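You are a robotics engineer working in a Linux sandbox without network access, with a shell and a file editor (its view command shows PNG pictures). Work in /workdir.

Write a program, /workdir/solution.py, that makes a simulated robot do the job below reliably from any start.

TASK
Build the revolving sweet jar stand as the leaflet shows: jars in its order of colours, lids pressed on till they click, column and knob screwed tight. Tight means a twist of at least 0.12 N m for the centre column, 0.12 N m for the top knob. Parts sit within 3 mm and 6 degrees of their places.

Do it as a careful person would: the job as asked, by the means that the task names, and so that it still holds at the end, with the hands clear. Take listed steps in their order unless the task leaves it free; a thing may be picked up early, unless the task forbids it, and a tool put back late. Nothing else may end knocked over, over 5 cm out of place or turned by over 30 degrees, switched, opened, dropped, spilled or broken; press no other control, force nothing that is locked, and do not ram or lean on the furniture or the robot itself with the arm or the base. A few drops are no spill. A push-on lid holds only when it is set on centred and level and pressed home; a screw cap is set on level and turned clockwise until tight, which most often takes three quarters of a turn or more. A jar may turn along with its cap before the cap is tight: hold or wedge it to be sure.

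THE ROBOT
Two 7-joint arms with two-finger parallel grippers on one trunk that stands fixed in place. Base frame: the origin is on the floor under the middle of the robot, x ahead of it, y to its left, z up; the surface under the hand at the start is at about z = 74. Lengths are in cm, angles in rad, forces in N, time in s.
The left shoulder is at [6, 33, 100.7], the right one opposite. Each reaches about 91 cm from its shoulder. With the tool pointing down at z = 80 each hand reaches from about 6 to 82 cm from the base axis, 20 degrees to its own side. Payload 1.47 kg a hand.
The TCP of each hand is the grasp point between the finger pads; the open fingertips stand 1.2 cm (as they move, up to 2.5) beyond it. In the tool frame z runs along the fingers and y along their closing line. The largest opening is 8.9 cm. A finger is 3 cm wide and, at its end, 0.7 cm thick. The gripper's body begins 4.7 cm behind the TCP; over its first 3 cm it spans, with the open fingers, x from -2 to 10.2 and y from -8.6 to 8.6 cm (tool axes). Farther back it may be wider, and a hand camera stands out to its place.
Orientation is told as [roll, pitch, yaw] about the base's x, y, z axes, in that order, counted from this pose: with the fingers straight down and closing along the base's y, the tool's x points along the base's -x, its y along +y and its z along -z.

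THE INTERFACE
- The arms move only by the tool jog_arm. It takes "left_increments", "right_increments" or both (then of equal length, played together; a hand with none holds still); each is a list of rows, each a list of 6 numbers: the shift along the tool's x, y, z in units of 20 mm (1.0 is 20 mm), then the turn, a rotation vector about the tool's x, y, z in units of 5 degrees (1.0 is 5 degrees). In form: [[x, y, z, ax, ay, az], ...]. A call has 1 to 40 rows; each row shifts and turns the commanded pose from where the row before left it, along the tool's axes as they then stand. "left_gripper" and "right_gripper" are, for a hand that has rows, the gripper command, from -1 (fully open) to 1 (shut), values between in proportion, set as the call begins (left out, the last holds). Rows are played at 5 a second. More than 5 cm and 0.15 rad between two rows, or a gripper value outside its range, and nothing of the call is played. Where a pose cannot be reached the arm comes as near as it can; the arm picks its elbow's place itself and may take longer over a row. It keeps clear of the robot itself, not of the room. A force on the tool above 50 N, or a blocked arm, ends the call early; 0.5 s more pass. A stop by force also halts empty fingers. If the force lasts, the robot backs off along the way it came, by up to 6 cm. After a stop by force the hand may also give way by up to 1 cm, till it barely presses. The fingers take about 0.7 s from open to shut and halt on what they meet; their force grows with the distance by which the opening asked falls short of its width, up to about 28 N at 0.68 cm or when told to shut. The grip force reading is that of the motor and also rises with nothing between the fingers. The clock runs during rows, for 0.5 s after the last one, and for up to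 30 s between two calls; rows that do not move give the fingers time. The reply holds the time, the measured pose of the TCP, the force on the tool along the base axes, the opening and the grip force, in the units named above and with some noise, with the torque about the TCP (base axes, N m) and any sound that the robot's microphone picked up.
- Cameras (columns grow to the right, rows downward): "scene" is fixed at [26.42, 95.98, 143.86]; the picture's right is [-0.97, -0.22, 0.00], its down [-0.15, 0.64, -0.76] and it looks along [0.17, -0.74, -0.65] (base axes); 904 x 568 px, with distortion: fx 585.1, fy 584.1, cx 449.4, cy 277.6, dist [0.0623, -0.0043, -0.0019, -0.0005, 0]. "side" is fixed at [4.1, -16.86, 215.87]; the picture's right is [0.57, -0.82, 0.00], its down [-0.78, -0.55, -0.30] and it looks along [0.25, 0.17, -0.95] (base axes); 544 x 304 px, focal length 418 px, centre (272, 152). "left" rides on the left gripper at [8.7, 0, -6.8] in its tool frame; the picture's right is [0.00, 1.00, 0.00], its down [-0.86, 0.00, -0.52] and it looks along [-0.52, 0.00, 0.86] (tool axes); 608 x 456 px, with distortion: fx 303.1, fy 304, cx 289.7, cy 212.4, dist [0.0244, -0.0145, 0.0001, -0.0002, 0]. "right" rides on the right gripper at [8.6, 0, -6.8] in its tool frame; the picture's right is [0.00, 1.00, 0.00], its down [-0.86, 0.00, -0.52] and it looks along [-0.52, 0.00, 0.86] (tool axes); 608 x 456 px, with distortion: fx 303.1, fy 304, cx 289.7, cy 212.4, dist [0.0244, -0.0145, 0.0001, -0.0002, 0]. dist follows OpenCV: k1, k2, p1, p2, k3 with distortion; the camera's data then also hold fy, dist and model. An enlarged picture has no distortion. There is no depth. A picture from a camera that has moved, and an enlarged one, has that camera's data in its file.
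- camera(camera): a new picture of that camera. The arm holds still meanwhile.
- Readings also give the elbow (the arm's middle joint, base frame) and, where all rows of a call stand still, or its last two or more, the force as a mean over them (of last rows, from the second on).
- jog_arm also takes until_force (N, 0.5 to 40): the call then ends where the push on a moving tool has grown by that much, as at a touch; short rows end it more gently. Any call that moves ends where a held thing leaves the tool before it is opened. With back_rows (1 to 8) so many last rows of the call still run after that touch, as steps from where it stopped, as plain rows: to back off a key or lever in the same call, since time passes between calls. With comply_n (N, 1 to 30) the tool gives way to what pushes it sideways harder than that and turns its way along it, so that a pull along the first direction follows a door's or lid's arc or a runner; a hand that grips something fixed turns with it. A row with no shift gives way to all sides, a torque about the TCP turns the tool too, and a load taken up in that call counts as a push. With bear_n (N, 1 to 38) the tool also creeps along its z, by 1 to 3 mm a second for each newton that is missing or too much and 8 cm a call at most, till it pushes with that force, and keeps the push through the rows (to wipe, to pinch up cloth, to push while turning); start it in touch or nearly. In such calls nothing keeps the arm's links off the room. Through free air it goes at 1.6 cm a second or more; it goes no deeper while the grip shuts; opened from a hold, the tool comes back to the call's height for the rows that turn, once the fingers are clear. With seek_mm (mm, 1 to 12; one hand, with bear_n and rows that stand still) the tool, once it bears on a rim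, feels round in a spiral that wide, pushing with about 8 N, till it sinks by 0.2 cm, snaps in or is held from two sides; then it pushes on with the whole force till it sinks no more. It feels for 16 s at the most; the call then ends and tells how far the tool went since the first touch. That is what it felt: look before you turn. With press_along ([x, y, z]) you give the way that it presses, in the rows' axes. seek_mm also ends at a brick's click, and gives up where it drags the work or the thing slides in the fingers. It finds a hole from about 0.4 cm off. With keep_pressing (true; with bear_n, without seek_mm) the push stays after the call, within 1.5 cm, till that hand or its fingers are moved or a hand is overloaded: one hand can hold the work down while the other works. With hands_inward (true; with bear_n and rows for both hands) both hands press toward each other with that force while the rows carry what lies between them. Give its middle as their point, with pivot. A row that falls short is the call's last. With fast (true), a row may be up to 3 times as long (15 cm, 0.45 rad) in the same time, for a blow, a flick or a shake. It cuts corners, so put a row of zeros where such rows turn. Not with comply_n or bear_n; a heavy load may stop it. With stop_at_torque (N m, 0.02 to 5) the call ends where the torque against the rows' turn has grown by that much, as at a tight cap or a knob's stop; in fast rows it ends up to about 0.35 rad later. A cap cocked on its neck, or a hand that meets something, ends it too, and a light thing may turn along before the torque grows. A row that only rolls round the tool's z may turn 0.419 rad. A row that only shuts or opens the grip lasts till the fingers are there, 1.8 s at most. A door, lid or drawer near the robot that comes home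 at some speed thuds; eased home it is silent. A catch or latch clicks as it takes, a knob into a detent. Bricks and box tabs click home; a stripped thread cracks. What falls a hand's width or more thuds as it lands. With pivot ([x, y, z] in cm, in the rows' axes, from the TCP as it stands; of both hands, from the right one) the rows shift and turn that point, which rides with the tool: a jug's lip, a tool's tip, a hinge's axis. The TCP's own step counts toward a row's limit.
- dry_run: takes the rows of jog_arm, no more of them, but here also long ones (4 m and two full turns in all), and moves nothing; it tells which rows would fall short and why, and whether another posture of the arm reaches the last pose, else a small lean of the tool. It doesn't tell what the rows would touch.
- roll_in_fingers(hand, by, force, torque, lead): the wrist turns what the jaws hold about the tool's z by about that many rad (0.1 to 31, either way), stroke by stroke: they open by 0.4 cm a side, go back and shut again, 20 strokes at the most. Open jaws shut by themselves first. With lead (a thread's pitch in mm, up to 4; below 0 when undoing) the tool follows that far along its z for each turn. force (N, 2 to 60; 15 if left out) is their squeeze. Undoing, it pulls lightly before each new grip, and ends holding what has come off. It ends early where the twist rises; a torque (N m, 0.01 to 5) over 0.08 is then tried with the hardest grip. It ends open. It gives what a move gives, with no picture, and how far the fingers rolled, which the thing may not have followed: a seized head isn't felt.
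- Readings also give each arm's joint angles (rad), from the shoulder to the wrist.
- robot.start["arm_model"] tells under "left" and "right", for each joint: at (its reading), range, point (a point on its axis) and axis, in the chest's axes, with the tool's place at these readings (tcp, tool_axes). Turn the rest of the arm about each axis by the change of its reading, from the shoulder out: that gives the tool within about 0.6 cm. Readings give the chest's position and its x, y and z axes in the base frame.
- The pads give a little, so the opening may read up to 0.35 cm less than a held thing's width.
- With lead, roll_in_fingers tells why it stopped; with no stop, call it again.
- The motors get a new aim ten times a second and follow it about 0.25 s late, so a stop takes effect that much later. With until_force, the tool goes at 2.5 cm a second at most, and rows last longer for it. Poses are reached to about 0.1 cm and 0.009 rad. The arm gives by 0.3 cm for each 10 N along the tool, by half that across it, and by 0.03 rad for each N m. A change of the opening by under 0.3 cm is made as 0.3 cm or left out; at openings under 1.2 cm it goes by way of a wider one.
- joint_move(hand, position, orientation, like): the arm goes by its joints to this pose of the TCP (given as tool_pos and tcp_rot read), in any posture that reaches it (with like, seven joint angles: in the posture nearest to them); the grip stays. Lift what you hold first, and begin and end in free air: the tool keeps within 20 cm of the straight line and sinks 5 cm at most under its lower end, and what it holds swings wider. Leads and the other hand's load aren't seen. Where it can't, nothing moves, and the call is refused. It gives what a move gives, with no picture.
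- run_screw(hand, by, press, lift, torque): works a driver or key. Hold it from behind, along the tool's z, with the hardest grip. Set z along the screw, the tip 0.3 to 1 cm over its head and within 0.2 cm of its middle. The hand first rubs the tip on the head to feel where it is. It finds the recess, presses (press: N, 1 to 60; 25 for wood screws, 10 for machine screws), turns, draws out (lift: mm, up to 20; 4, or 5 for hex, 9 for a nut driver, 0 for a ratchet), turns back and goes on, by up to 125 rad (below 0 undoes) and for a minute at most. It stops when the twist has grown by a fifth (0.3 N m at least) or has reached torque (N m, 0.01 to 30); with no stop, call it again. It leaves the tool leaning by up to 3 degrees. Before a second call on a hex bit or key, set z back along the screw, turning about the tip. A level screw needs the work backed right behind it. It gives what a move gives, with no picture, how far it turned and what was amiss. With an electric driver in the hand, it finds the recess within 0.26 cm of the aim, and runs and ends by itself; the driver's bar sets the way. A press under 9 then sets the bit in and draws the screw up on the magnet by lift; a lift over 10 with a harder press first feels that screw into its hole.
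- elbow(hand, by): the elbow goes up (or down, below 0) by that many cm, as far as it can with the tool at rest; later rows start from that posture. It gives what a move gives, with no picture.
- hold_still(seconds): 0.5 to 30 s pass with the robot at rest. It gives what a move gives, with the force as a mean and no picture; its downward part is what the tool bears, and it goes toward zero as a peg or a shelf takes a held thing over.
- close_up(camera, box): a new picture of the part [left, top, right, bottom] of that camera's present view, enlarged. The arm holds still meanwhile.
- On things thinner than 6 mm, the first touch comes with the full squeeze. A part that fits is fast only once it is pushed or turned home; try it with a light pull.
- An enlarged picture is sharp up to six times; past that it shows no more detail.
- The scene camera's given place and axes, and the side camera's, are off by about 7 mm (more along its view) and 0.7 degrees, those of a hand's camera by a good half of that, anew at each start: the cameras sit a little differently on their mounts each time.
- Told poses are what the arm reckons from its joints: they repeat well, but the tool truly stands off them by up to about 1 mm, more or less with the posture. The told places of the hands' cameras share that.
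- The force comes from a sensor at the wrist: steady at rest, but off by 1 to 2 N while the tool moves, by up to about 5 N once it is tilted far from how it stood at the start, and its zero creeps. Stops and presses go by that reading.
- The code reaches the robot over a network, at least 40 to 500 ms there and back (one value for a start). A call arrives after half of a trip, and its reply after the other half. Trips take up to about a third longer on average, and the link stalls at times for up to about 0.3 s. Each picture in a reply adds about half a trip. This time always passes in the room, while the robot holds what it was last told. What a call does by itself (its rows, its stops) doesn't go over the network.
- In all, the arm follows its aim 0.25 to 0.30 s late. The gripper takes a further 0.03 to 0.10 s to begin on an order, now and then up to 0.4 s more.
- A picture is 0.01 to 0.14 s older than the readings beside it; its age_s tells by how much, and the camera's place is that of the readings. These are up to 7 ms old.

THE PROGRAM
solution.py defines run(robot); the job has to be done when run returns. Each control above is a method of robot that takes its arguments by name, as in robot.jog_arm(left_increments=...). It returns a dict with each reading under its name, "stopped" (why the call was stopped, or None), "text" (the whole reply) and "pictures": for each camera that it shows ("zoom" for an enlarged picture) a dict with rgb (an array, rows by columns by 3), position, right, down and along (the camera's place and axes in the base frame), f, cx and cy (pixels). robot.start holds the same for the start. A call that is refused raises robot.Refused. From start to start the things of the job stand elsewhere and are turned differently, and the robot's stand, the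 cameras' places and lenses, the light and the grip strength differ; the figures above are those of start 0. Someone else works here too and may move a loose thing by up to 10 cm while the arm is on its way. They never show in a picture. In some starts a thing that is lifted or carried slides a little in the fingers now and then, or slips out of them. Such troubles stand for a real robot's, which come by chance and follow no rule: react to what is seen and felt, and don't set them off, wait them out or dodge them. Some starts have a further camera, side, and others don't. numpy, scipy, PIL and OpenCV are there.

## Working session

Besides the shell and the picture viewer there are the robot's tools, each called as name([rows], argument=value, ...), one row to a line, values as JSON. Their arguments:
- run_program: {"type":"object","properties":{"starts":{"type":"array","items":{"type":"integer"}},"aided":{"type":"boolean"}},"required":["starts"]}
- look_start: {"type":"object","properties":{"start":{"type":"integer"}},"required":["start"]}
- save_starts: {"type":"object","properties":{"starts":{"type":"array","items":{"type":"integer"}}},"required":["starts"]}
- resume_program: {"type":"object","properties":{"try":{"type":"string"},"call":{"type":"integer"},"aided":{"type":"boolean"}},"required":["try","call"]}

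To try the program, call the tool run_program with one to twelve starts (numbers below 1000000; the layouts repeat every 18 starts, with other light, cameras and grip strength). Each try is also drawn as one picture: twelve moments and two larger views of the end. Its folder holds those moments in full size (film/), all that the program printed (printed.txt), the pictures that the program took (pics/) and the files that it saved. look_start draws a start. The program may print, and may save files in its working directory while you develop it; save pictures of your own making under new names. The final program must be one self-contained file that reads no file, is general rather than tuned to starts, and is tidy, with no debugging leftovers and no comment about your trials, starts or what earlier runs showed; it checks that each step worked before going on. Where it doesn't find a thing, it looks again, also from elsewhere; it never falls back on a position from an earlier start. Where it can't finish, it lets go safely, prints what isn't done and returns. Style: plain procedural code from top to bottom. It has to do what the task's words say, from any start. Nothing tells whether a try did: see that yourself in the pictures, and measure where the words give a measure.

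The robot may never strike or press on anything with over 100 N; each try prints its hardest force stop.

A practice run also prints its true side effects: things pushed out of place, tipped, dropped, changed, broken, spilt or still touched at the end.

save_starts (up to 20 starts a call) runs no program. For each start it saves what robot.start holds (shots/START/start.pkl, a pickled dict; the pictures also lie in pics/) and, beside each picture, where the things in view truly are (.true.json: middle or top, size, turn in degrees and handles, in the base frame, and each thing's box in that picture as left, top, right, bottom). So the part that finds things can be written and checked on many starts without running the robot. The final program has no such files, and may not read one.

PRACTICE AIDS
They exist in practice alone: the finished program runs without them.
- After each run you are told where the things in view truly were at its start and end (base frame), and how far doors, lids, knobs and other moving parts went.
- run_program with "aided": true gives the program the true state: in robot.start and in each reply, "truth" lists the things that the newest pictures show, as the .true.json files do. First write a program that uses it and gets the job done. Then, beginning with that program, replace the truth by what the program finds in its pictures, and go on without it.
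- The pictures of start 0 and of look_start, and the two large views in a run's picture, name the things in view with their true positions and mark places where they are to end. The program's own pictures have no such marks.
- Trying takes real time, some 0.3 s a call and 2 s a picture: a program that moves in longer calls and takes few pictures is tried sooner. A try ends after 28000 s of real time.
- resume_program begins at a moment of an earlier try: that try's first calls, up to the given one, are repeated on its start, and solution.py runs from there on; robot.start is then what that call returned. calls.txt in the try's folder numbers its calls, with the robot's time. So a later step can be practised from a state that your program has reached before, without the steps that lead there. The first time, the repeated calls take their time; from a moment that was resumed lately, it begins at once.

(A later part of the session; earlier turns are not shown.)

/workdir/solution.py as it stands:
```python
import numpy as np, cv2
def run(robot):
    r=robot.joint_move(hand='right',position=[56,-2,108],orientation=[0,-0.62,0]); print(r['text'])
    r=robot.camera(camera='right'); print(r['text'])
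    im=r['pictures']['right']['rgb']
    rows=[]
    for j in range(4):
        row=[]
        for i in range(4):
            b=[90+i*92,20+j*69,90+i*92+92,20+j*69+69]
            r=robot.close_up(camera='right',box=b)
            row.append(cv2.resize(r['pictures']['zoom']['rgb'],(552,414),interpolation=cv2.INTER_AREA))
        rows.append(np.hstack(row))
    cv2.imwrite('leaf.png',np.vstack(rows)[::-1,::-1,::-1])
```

View /workdir/runs/003_start0/leaf.png

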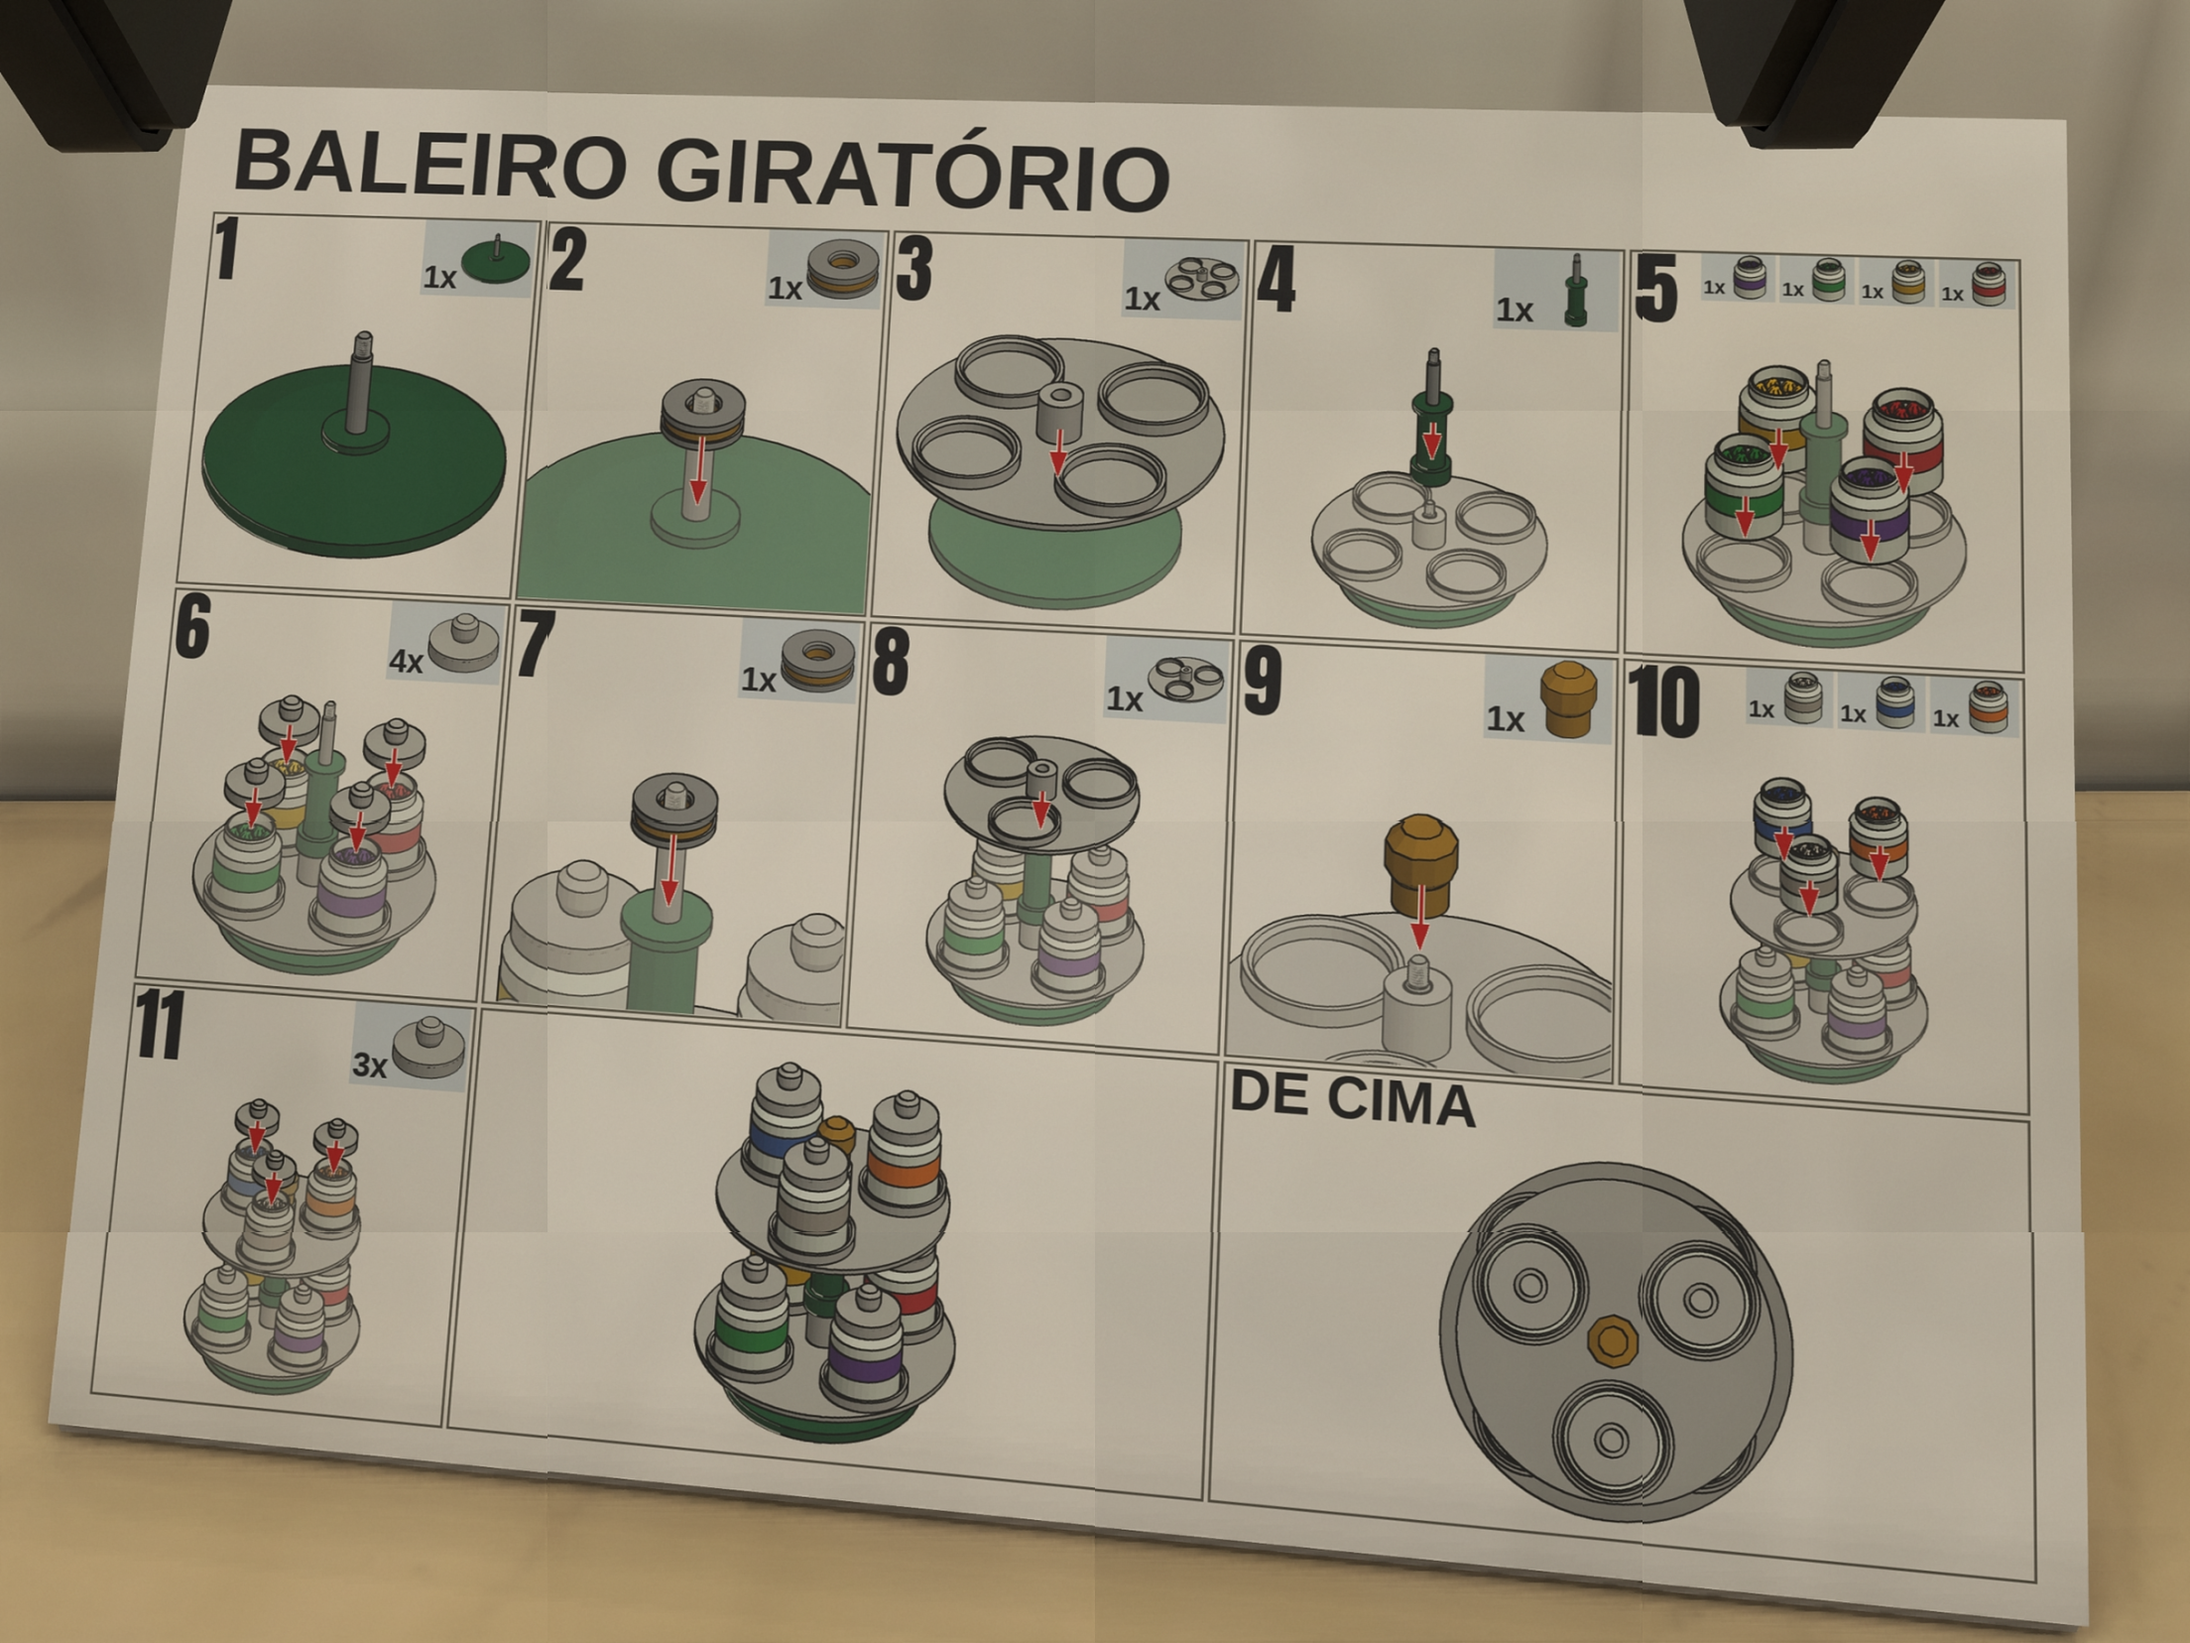

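```bash
cd /workdir; python3 -c "
import pickle,json,glob
import numpy as np, cv2
for s in range(18):
    best=max((json.load(open(f))['things'] for f in glob.glob(f'shots/{s}/pics/*.true.json')),key=len)
    print(s,[t['name'].split()[0] for t in best if 'sweet' in t['name']], list(pickle.load(open(f'shots/{s}/start.pkl','rb'))['pictures']))
"; grep "sweet\|lid" layouts.txt | awk '{$1=$1};1' | sort | cut -c1-40 | awk '{print $1,$(NF-3),$(NF-2),$(NF-1),$NF}' | head -0
python3 - <<'EOF'
import json,glob,collections
import numpy as np
D=collections.defaultdict(list)
for s in range(18):
    T={}
    for f in glob.glob(f'/workdir/shots/{s}/pics/*.true.json'):
        for t in json.load(open(f))['things']: T[(t['name'],tuple(t['centre']))]=t
    for (n,c),t in T.items(): D[n].append(c)
for n,v in D.items():
    v=np.array(v); print(n,len(v),v.min(0),v.max(0))
EOF
```

```text
0 ['red', 'yellow', 'green', 'purple', 'orange', 'blue', 'white'] ['scene', 'right', 'left', 'side']
1 ['red', 'yellow', 'green', 'purple', 'orange', 'blue', 'white'] ['scene', 'right', 'left', 'side']
2 ['red', 'yellow', 'green', 'purple', 'orange', 'blue', 'white'] ['scene', 'right', 'left', 'side']
3 ['red', 'yellow', 'green', 'purple', 'orange', 'blue', 'white'] ['scene', 'right', 'left', 'side']
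4 ['red', 'yellow', 'green', 'purple', 'orange', 'blue', 'white'] ['scene', 'right', 'left', 'side']
5 ['red', 'yellow', 'green', 'purple', 'orange', 'blue', 'white'] ['scene', 'right', 'left', 'side']
6 ['red', 'yellow', 'green', 'purple', 'orange', 'blue', 'white'] ['scene', 'right', 'left', 'side']
7 ['red', 'yellow', 'green', 'purple', 'orange', 'blue', 'white'] ['scene', 'right', 'left', 'side']
8 ['red', 'yellow', 'green', 'purple', 'orange', 'blue', 'white'] ['scene', 'right', 'left', 'side']
9 ['red', 'yellow', 'green', 'purple', 'orange', 'blue', 'white'] ['scene', 'right', 'left', 'side']
10 ['red', 'yellow', 'green', 'purple', 'orange', 'blue', 'white'] ['scene', 'right', 'left', 'side']
11 ['red', 'yellow', 'green', 'purple', 'orange', 'blue', 'white'] ['scene', 'right', 'left', 'side']
12 ['red', 'yellow', 'green', 'purple', 'orange', 'blue', 'white'] ['scene', 'right', 'left', 'side']
13 ['red', 'yellow', 'green', 'purple', 'orange', 'blue', 'white'] ['scene', 'right', 'left', 'side']
14 ['red', 'yellow', 'green', 'purple', 'orange', 'blue', 'white'] ['scene', 'right', 'left', 'side']
15 ['red', 'yellow', 'green', 'purple', 'orange', 'blue', 'white'] ['scene', 'right', 'left', 'side']
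16 ['red', 'yellow', 'green', 'purple', 'orange', 'blue', 'white'] ['scene', 'right', 'left', 'side']
17 ['red', 'yellow', 'green', 'purple', 'orange', 'blue', 'white'] ['scene', 'right', 'left', 'side']
jar stand foot 18 [40.1  7.6 77.8] [56.  28.7 77.8]
thrust bearing 36 [ 26.1 -22.9  74.5] [78.1 64.5 74.5]
large jar carrier 18 [41.1 29.4 75.5] [60.  53.3 75.5]
red sweet jar 18 [26.  41.6 77.1] [79.1 81.4 77.1]
yellow sweet jar 18 [ 23.9 -27.6  77.1] [54.8 10.4 77.1]
green sweet jar 18 [25.4 44.4 77.1] [70.5 73.4 77.1]
purple sweet jar 18 [ 26.6 -33.   77.1] [76.7  5.6 77.1]
small jar carrier 18 [ 41.1 -14.8  75.5] [68.2  2.6 75.5]
orange sweet jar 18 [26.  24.1 77.1] [52.8 76.  77.1]
blue sweet jar 18 [ 28.8 -33.8  77.1] [66.6 -4.2 77.1]
white sweet jar 18 [ 30.1 -36.7  77.1] [71.3 -8.3 77.1]
centre column 18 [53.5  3.6 75.6] [78.6 43.5 80.3]
top knob 18 [ 25.9 -14.   75.3] [71.9 46.8 75.3]
jar lid 36 [22.  21.7 75.3] [77.6 70.7 75.3]
```

View /workdir/v/scenes1.png

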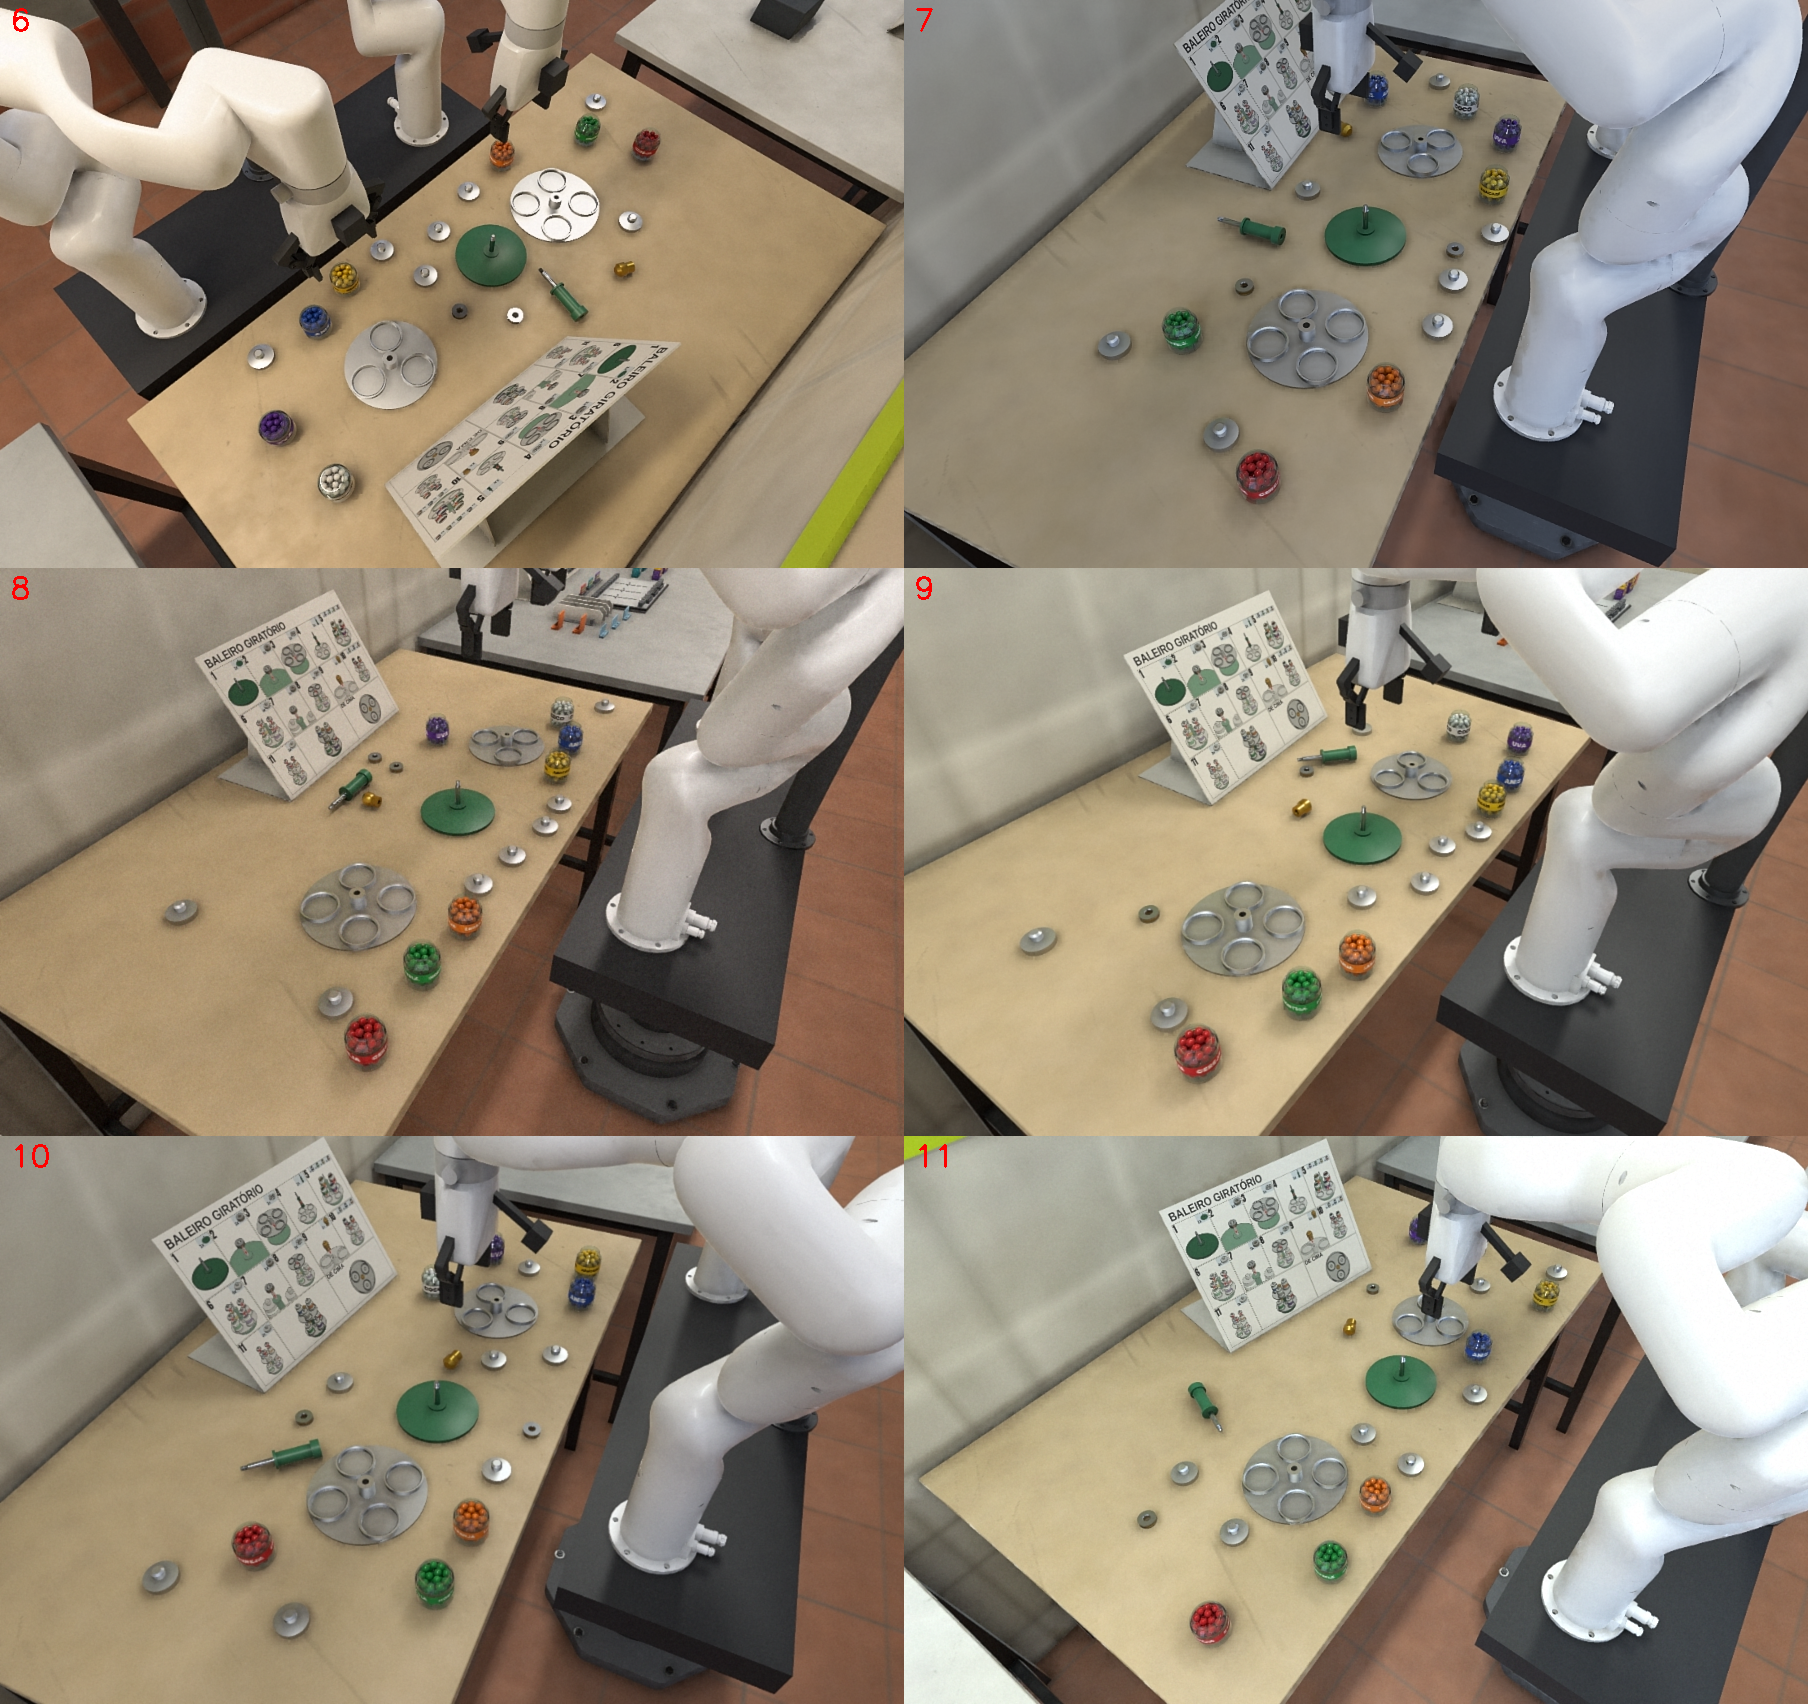

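View /workdir/v/scenes2.png

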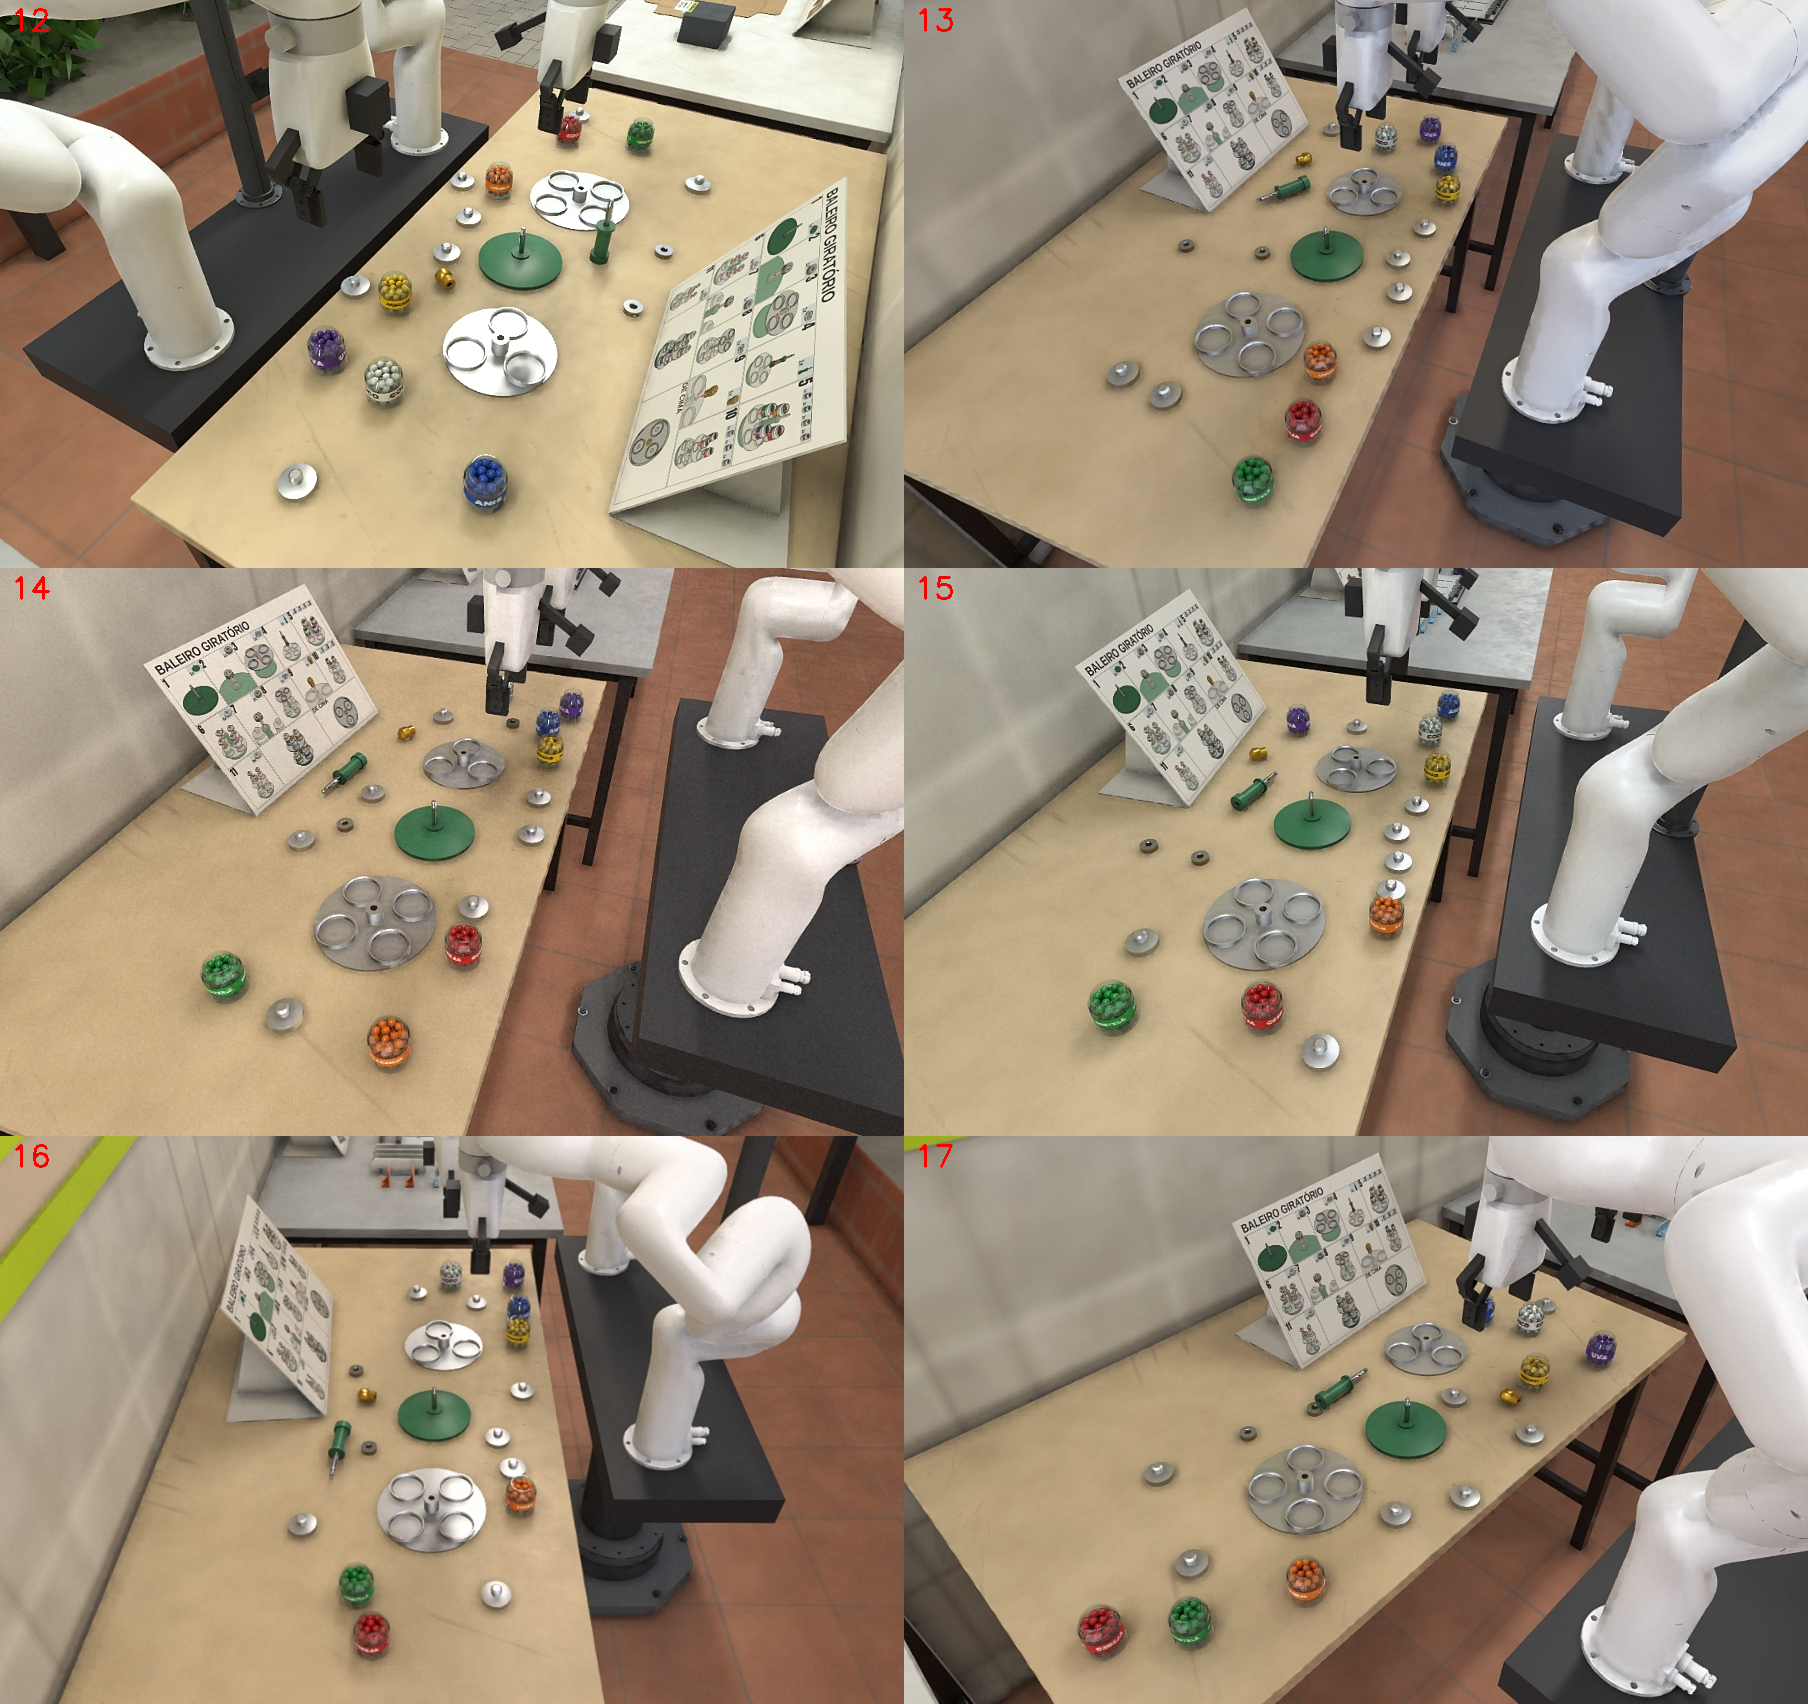

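```bash
mkdir -p /workdir/dev; cd /workdir/dev; cat > base0.py <<'EOF'
import numpy as np, cv2, pickle, math
from scipy.spatial.transform import Rotation as Rot
R0=np.diag([-1.,1.,-1.])
S={}
def rot_of(rpy): return Rot.from_euler('xyz',rpy).as_matrix()@R0
def rpy_of(R): return Rot.from_matrix(R@R0).as_euler('xyz')
def call(name,**k):
    r=getattr(S['robot'],name)(**k); S['last']=r; return r
def pose(h):
    r=S['last']; return np.array(r[h+'_tool_pos']),rot_of(r[h+'_tcp_rot'])
def rows_to(p0,Ra,p1,Rb,step=3.0,turn=0.13):
    rv=Rot.from_matrix(Ra.T@Rb).as_rotvec()
    n=max(1,int(np.ceil(max(np.linalg.norm(p1-p0)/step,np.linalg.norm(rv)/turn))))
    rows=[];R=Ra
    for i in range(n):
        rows.append(list(R.T@(p1-p0)/n/2)+list(rv/n/np.radians(5)))
        R=R@Rot.from_rotvec(rv/n).as_matrix()
    return rows
def go(h,p,R=None,grip=None,step=3.0,**k):
    p0,Ra=pose(h)
    rows=rows_to(p0,Ra,np.array(p,float),Ra if R is None else R,step)
    while rows:
        a={h+'_increments':[[float(x) for x in r] for r in rows[:40]]}; rows=rows[40:]
        if grip is not None: a[h+'_gripper']=grip
        r=call('jog_arm',**a,**k)
    return r
def brief(h,tag=''):
    r=S['last']; print(tag,r['time_s'],r[h+'_tool_pos'],r[h+'_tcp_rot'],'F',r[h+'_force'],'T',r[h+'_ft_torque'],'gap',r[h+'_finger_gap'],r[h+'_finger_force'],'q',r[h+'_joint angles'],r['stopped'])
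SHOTS=[]
def shot(h,tag,box=None):
    if box is None: p=S['robot'].camera(camera=h)['pictures'][h]
    else: p=S['robot'].close_up(camera=h,box=[int(b) for b in box])['pictures']['zoom']
    SHOTS.append((tag,h,p,{k:v for k,v in S['last'].items() if k not in('pictures',)}))
    return p
def proj(p,X):
    d=np.asarray(X,float)-p['position']
    x=d@p['right']/(d@p['along']); y=d@p['down']/(d@p['along'])
    return np.stack([p['f']*x+p['cx'],p['f']*y+p['cy']],-1)
def zoom_at(h,tag,X,w):
    p=S['last']['pictures'][h] if h in S['last'].get('pictures',{}) else shot(h,tag+'_w')
    u,v=proj(p,X)
    u=np.clip(u,w/2,608-w/2); v=np.clip(v,w*.375,456-w*.375)
    return shot(h,tag,[u-w/2,v-w*.375,u+w/2,v+w*.375])
def dump(): pickle.dump(SHOTS,open('shots.pkl','wb'))
EOF
cat > e1.py <<'EOF'
def run(robot):
    S['robot']=robot;S['last']=robot.start
    r=go('right',[35,-35,106]); print(r['text']); print(r.keys(), r['pictures'].keys())
    print(r['truth'])
    h='left'
    def view(tag,X,yaw,elev,dist,w):
        # camera looks at X
        a=np.array([np.cos(yaw)*np.cos(elev),np.sin(yaw)*np.cos(elev),-np.sin(elev)])
        pitch=-(np.pi/2-elev-np.radians(31.1+(-0)))
        R=rot_of([0,pitch,yaw])
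        c=np.array(X)-a*dist
        p=c-R@np.array([8.7,0,-6.8])
        p0,_=pose(h)
        go(h,[p0[0],p0[1],max(p0[2],95)])
        go(h,[p[0],p[1],max(p[2],95)],R)
        go(h,p,R); brief(h,tag); print(p)
        zoom_at(h,tag,X,w)
    view('foot',[46.5,16.5,78],0,np.radians(35),26,180)
    view('foot2',[46.5,16.5,78.5],0,np.radians(35),26,110)
    view('column',[58.3,21,80.3],0,np.radians(35),28,190)
    view('knob',[60.6,13.3,75.3],0,np.radians(60),24,102)
    view('bearing',[44.5,2.7,74.5],-0.5,np.radians(40),24,102)
    view('lid',[66.2,32.1,75.3],0,np.radians(40),24,102)
    view('jar',[50.2,61.9,77.1],0.3,np.radians(35),25,130)
    view('carrier',[47.5,39.1,75.5],0,np.radians(45),26,240)
    view('hub',[47.5,39.1,75.5],0,np.radians(45),26,110)
    dump()
EOF
cat base0.py e1.py > ../solution.py
```

```text
(no output)
```

run_program(starts=[0], aided=true)

```text
start 0: the program ran to its end; ended at 43 s after 46 calls; force stops 0; side effects: none; picture: runs/004_start0/film.png
truly, at the start (base frame, cm): jar stand foot middle [46.5, 16.5, 77.8], turned -102.0 degrees; thrust bearing middle [66.9, 23.0, 74.5], turned -74.0 degrees; large jar carrier middle [47.5, 39.1, 75.5], turned -96.0 degrees; red sweet jar middle [50.2, 61.9, 77.1], turned 146.0 degrees; yellow sweet jar middle [42.4, -10.6, 77.1], turned -84.0 degrees; green sweet jar middle [41.3, 55.4, 77.1], turned 166.0 degrees; purple sweet jar middle [30.4, -32.6, 77.1], turned 35.0 degrees; thrust bearing middle [44.5, 2.7, 74.5], turned 79.0 degrees; small jar carrier middle [56.5, -10.9, 75.5], turned 96.0 degrees; orange sweet jar middle [30.7, 37.8, 77.1], turned -112.0 degrees; blue sweet jar middle [53.7, -29.5, 77.1], turned -105.0 degrees; white sweet jar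 middle [30.1, -12.9, 77.1], turned -152.0 degrees; centre column middle [58.3, 21.0, 80.3], turned -90.0 degrees; top knob middle [60.6, 13.3, 75.3], turned -28.0 degrees; jar lid middle [66.2, 32.1, 75.3], turned -67.0 degrees; jar lid middle [32.5, 21.7, 75.3], turned 115.0 degrees
truly, at the end (base frame, cm): jar stand foot middle [46.5, 16.5, 77.8], turned -102.0 degrees; thrust bearing middle [66.9, 23.0, 74.5], turned -74.0 degrees; large jar carrier middle [47.5, 39.1, 75.5], turned -96.0 degrees; red sweet jar middle [50.2, 61.9, 77.1], turned 146.0 degrees; yellow sweet jar middle [42.4, -10.6, 77.1], turned -84.0 degrees; green sweet jar middle [41.3, 55.4, 77.1], turned 166.0 degrees; purple sweet jar middle [30.4, -32.6, 77.1], turned 35.0 degrees; thrust bearing middle [44.5, 2.7, 74.5], turned 79.0 degrees; small jar carrier middle [56.5, -10.9, 75.5], turned 96.0 degrees; orange sweet jar middle [30.7, 37.8, 77.1], turned -112.0 degrees; blue sweet jar middle [53.7, -29.5, 77.1], turned -105.0 degrees; white sweet jar middle [30.1, -12.9, 77.1], turned -152.0 degrees; centre column middle [58.3, 21.0, 80.3], turned -90.0 degrees; top knob middle [60.6, 13.3, 75.3], turned -28.0 degrees; jar lid middle [66.2, 32.1, 75.3], turned -67.0 degrees; jar lid middle [32.5, 21.7, 75.3], turned 115.0 degrees
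e': [30.1, -12.9, 77.1], 'size': [5.2, 5.2, 6.2], 'yaw': -152.0, 'tilt': 0, 'foot_top_z': [74.0, 80.2]}, {'name': 'centre column', 'centre': [58.3, 21.0, 80.3], 'size': [3.2, 3.2, 12.6], 'yaw': -90.0, 'tilt': 0, 'foot_top_z': [74.0, 86.6]}, {'name': 'top knob', 'centre': [60.6, 13.3, 75.3], 'size': [2.8, 2.7, 3.5], 'yaw': -28.0, 'tilt': 90, 'foot_top_z': [74.0, 76.7]}, {'name': 'jar lid', 'centre': [66.2, 32.1, 75.3], 'size': [4.7, 4.7, 2.6], 'yaw': -67.0, 'tilt': 0, 'foot_top_z': [74.0, 76.6]}, {'name': 'jar lid', 'centre': [32.5, 21.7, 75.3], 'size': [4.7, 4.7, 2.6], 'yaw': 115.0, 'tilt': 0, 'foot_top_z': [74.0, 76.6]}]
foot 5.7 [35.92, 16.52, 90.21] [0.0, -0.41, 0.005] F [-0.7, 0.1, 0.4] T [-0.02, -0.06, -0.01] gap 8.88 0.0 q [1.222, -0.693, -0.642, 2.822, -0.972, 0.794, -1.829] None
[35.91101905 16.5        90.22079225]
foot2 9.2 [35.84, 16.51, 90.61] [-0.004, -0.414, 0.005] F [-1.1, 0.2, 0.0] T [-0.02, -0.15, -0.01] gap 8.88 0.0 q [1.222, -0.71, -0.634, 2.82, -0.965, 0.81, -1.834] None
[35.91101905 16.5        90.72079225]
column 12.9 [46.03, 21.0, 93.64] [0.0, -0.419, 0.004] F [-0.7, 0.3, 0.3] T [-0.03, -0.09, -0.01] gap 8.88 0.1 q [1.272, -0.583, -0.906, 2.58, -0.956, 0.75, -2.108] None
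[46.07271496 21.         93.66794513]
knob 16.8 [57.16, 13.31, 89.07] [-0.002, 0.016, -0.002] F [0.0, -0.2, 0.2] T [0.02, 0.0, -0.01] gap 8.88 0.0 q [2.625, -0.604, -2.075, 1.791, -0.576, 1.117, -2.396] None
[57.16785409 13.3        89.1188451 ]
bearing 21.8 [37.58, 6.47, 86.34] [-0.006, -0.33, -0.496] F [-0.5, -0.1, 0.4] T [0.03, -0.05, 0.01] gap 8.88 0.1 q [1.681, -0.319, -1.037, 2.644, -0.789, 0.442, -2.332] None
[37.52191492  6.51214525 86.31160373]
lid 27.5 [58.25, 32.11, 87.06] [0.004, -0.335, 0.002] F [-0.5, 0.0, 0.3] T [0.01, -0.06, 0.0] gap 8.88 0.1 q [1.874, -0.499, -1.833, 2.244, -0.923, 0.588, -2.471] None
[58.24851443 32.1        87.11160373]
jar 33.4 [40.9, 58.95, 88.75] [-0.002, -0.419, 0.304] F [-0.7, 0.0, 0.6] T [-0.01, -0.06, -0.02] gap 8.88 0.1 q [0.654, -0.85, -1.381, 2.552, -1.171, 0.688, -2.735] None
[40.86652595 59.01281814 88.74721582]
carrier 39.0 [39.18, 39.16, 89.45] [-0.005, -0.239, 0.002] F [-0.6, 0.0, 0.1] T [0.0, -0.07, 0.01] gap 8.88 0.2 q [0.737, -0.86, -0.976, 2.758, -0.883, 0.887, -2.7] None
[39.19400777 39.1        89.37388821]
hub 43.1 [39.25, 39.21, 89.27] [-0.003, -0.248, 0.002] F [-0.7, 0.2, 0.5] T [-0.03, -0.08, 0.0] gap 8.88 0.1 q [0.723, -0.85, -0.972, 2.765, -0.887, 0.866, -2.702] None
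[39.19400777 39.1        89.37388821]
```

```bash
cd /workdir; head -c 1100 runs/004_start0/printed.txt; grep -n "dict_keys" runs/004_start0/printed.txt | cut -c1-700; python3 -c "
import pickle,cv2,numpy as np
S=pickle.load(open('runs/004_start0/shots.pkl','rb'))
ims=[]
for t,h,p,r in S:
    if t.endswith('_w'): continue
    print(t,p['rgb'].shape,p['f'])
    ims.append(cv2.resize(p['rgb'],(608,456))[::-1,::-1,::-1])
cv2.imwrite('v/parts.png',np.vstack([np.hstack(ims[i:i+3]) for i in (0,3,6)]))
"
```

```text
time_s: 2.0
left_tool_pos: [47.73, 23.96, 100.04]
left_tcp_rot: [0.002, 0.0, 0.0]
left_force: [0.2, -0.1, 0.3]
left_ft_torque: [0.02, 0.03, -0.01]
left_finger_gap: 8.88
left_finger_force: 0.1
left_joint angles: [1.576, -0.504, -1.157, 2.096, -0.478, 1.297, -2.532]
left_elbow: [10.88, 45.3, 127.41]
right_tool_pos: [34.97, -35.02, 105.95]
right_tcp_rot: [0.0, -0.004, 0.0]
right_force: [-0.1, 0.0, -0.2]
right_ft_torque: [0.02, 0.01, 0.0]
right_finger_gap: 8.88
right_finger_force: 0.2
right_joint angles: [1.087, -0.99, -0.689, 2.299, -0.565, 1.684, -2.555]
right_elbow: [-1.43, -54.21, 120.21]
right joints allow a turn about the tool's z of: [6.283, -1.396]
chest position: [-0.02, -0.04, 100.7]
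chest axes: [[1.0, 0.0, 0.0], [0.0, 1.0, 0.0], [0.0, 0.0, 1.0]]
dict_keys(['stopped', 'text', 'time_s', 'left_tool_pos', 'left_tcp_rot', 'left_force', 'left_ft_torque', 'left_finger_gap', 'left_finger_force', 'left_joint angles', 'left_elbow', 'right_tool_pos', 'right_tcp_rot', 'right_force', 'right_ft_torque', 'right_finger_gap', 'right_finger_force', 'right_joint angles', 'right_elbow', "right jo21:dict_keys(['stopped', 'text', 'time_s', 'left_tool_pos', 'left_tcp_rot', 'left_force', 'left_ft_torque', 'left_finger_gap', 'left_finger_force', 'left_joint angles', 'left_elbow', 'right_tool_pos', 'right_tcp_rot', 'right_force', 'right_ft_torque', 'right_finger_gap', 'right_finger_force', 'right_joint angles', 'right_elbow', "right joints allow a turn about the tool's z of", 'chest position', 'chest axes', 'truth', 'pictures']) dict_keys([])
foot (454, 608, 3) 1024.3
foot2 (454, 608, 3) 1664.6
column (454, 608, 3) 971.8
knob (454, 608, 3) 1795.1
bearing (454, 608, 3) 1808.5
lid (454, 608, 3) 1795.1
jar (454, 608, 3) 1409.8
carrier (454, 608, 3) 768.8
hub (454, 608, 3) 1664.6
```

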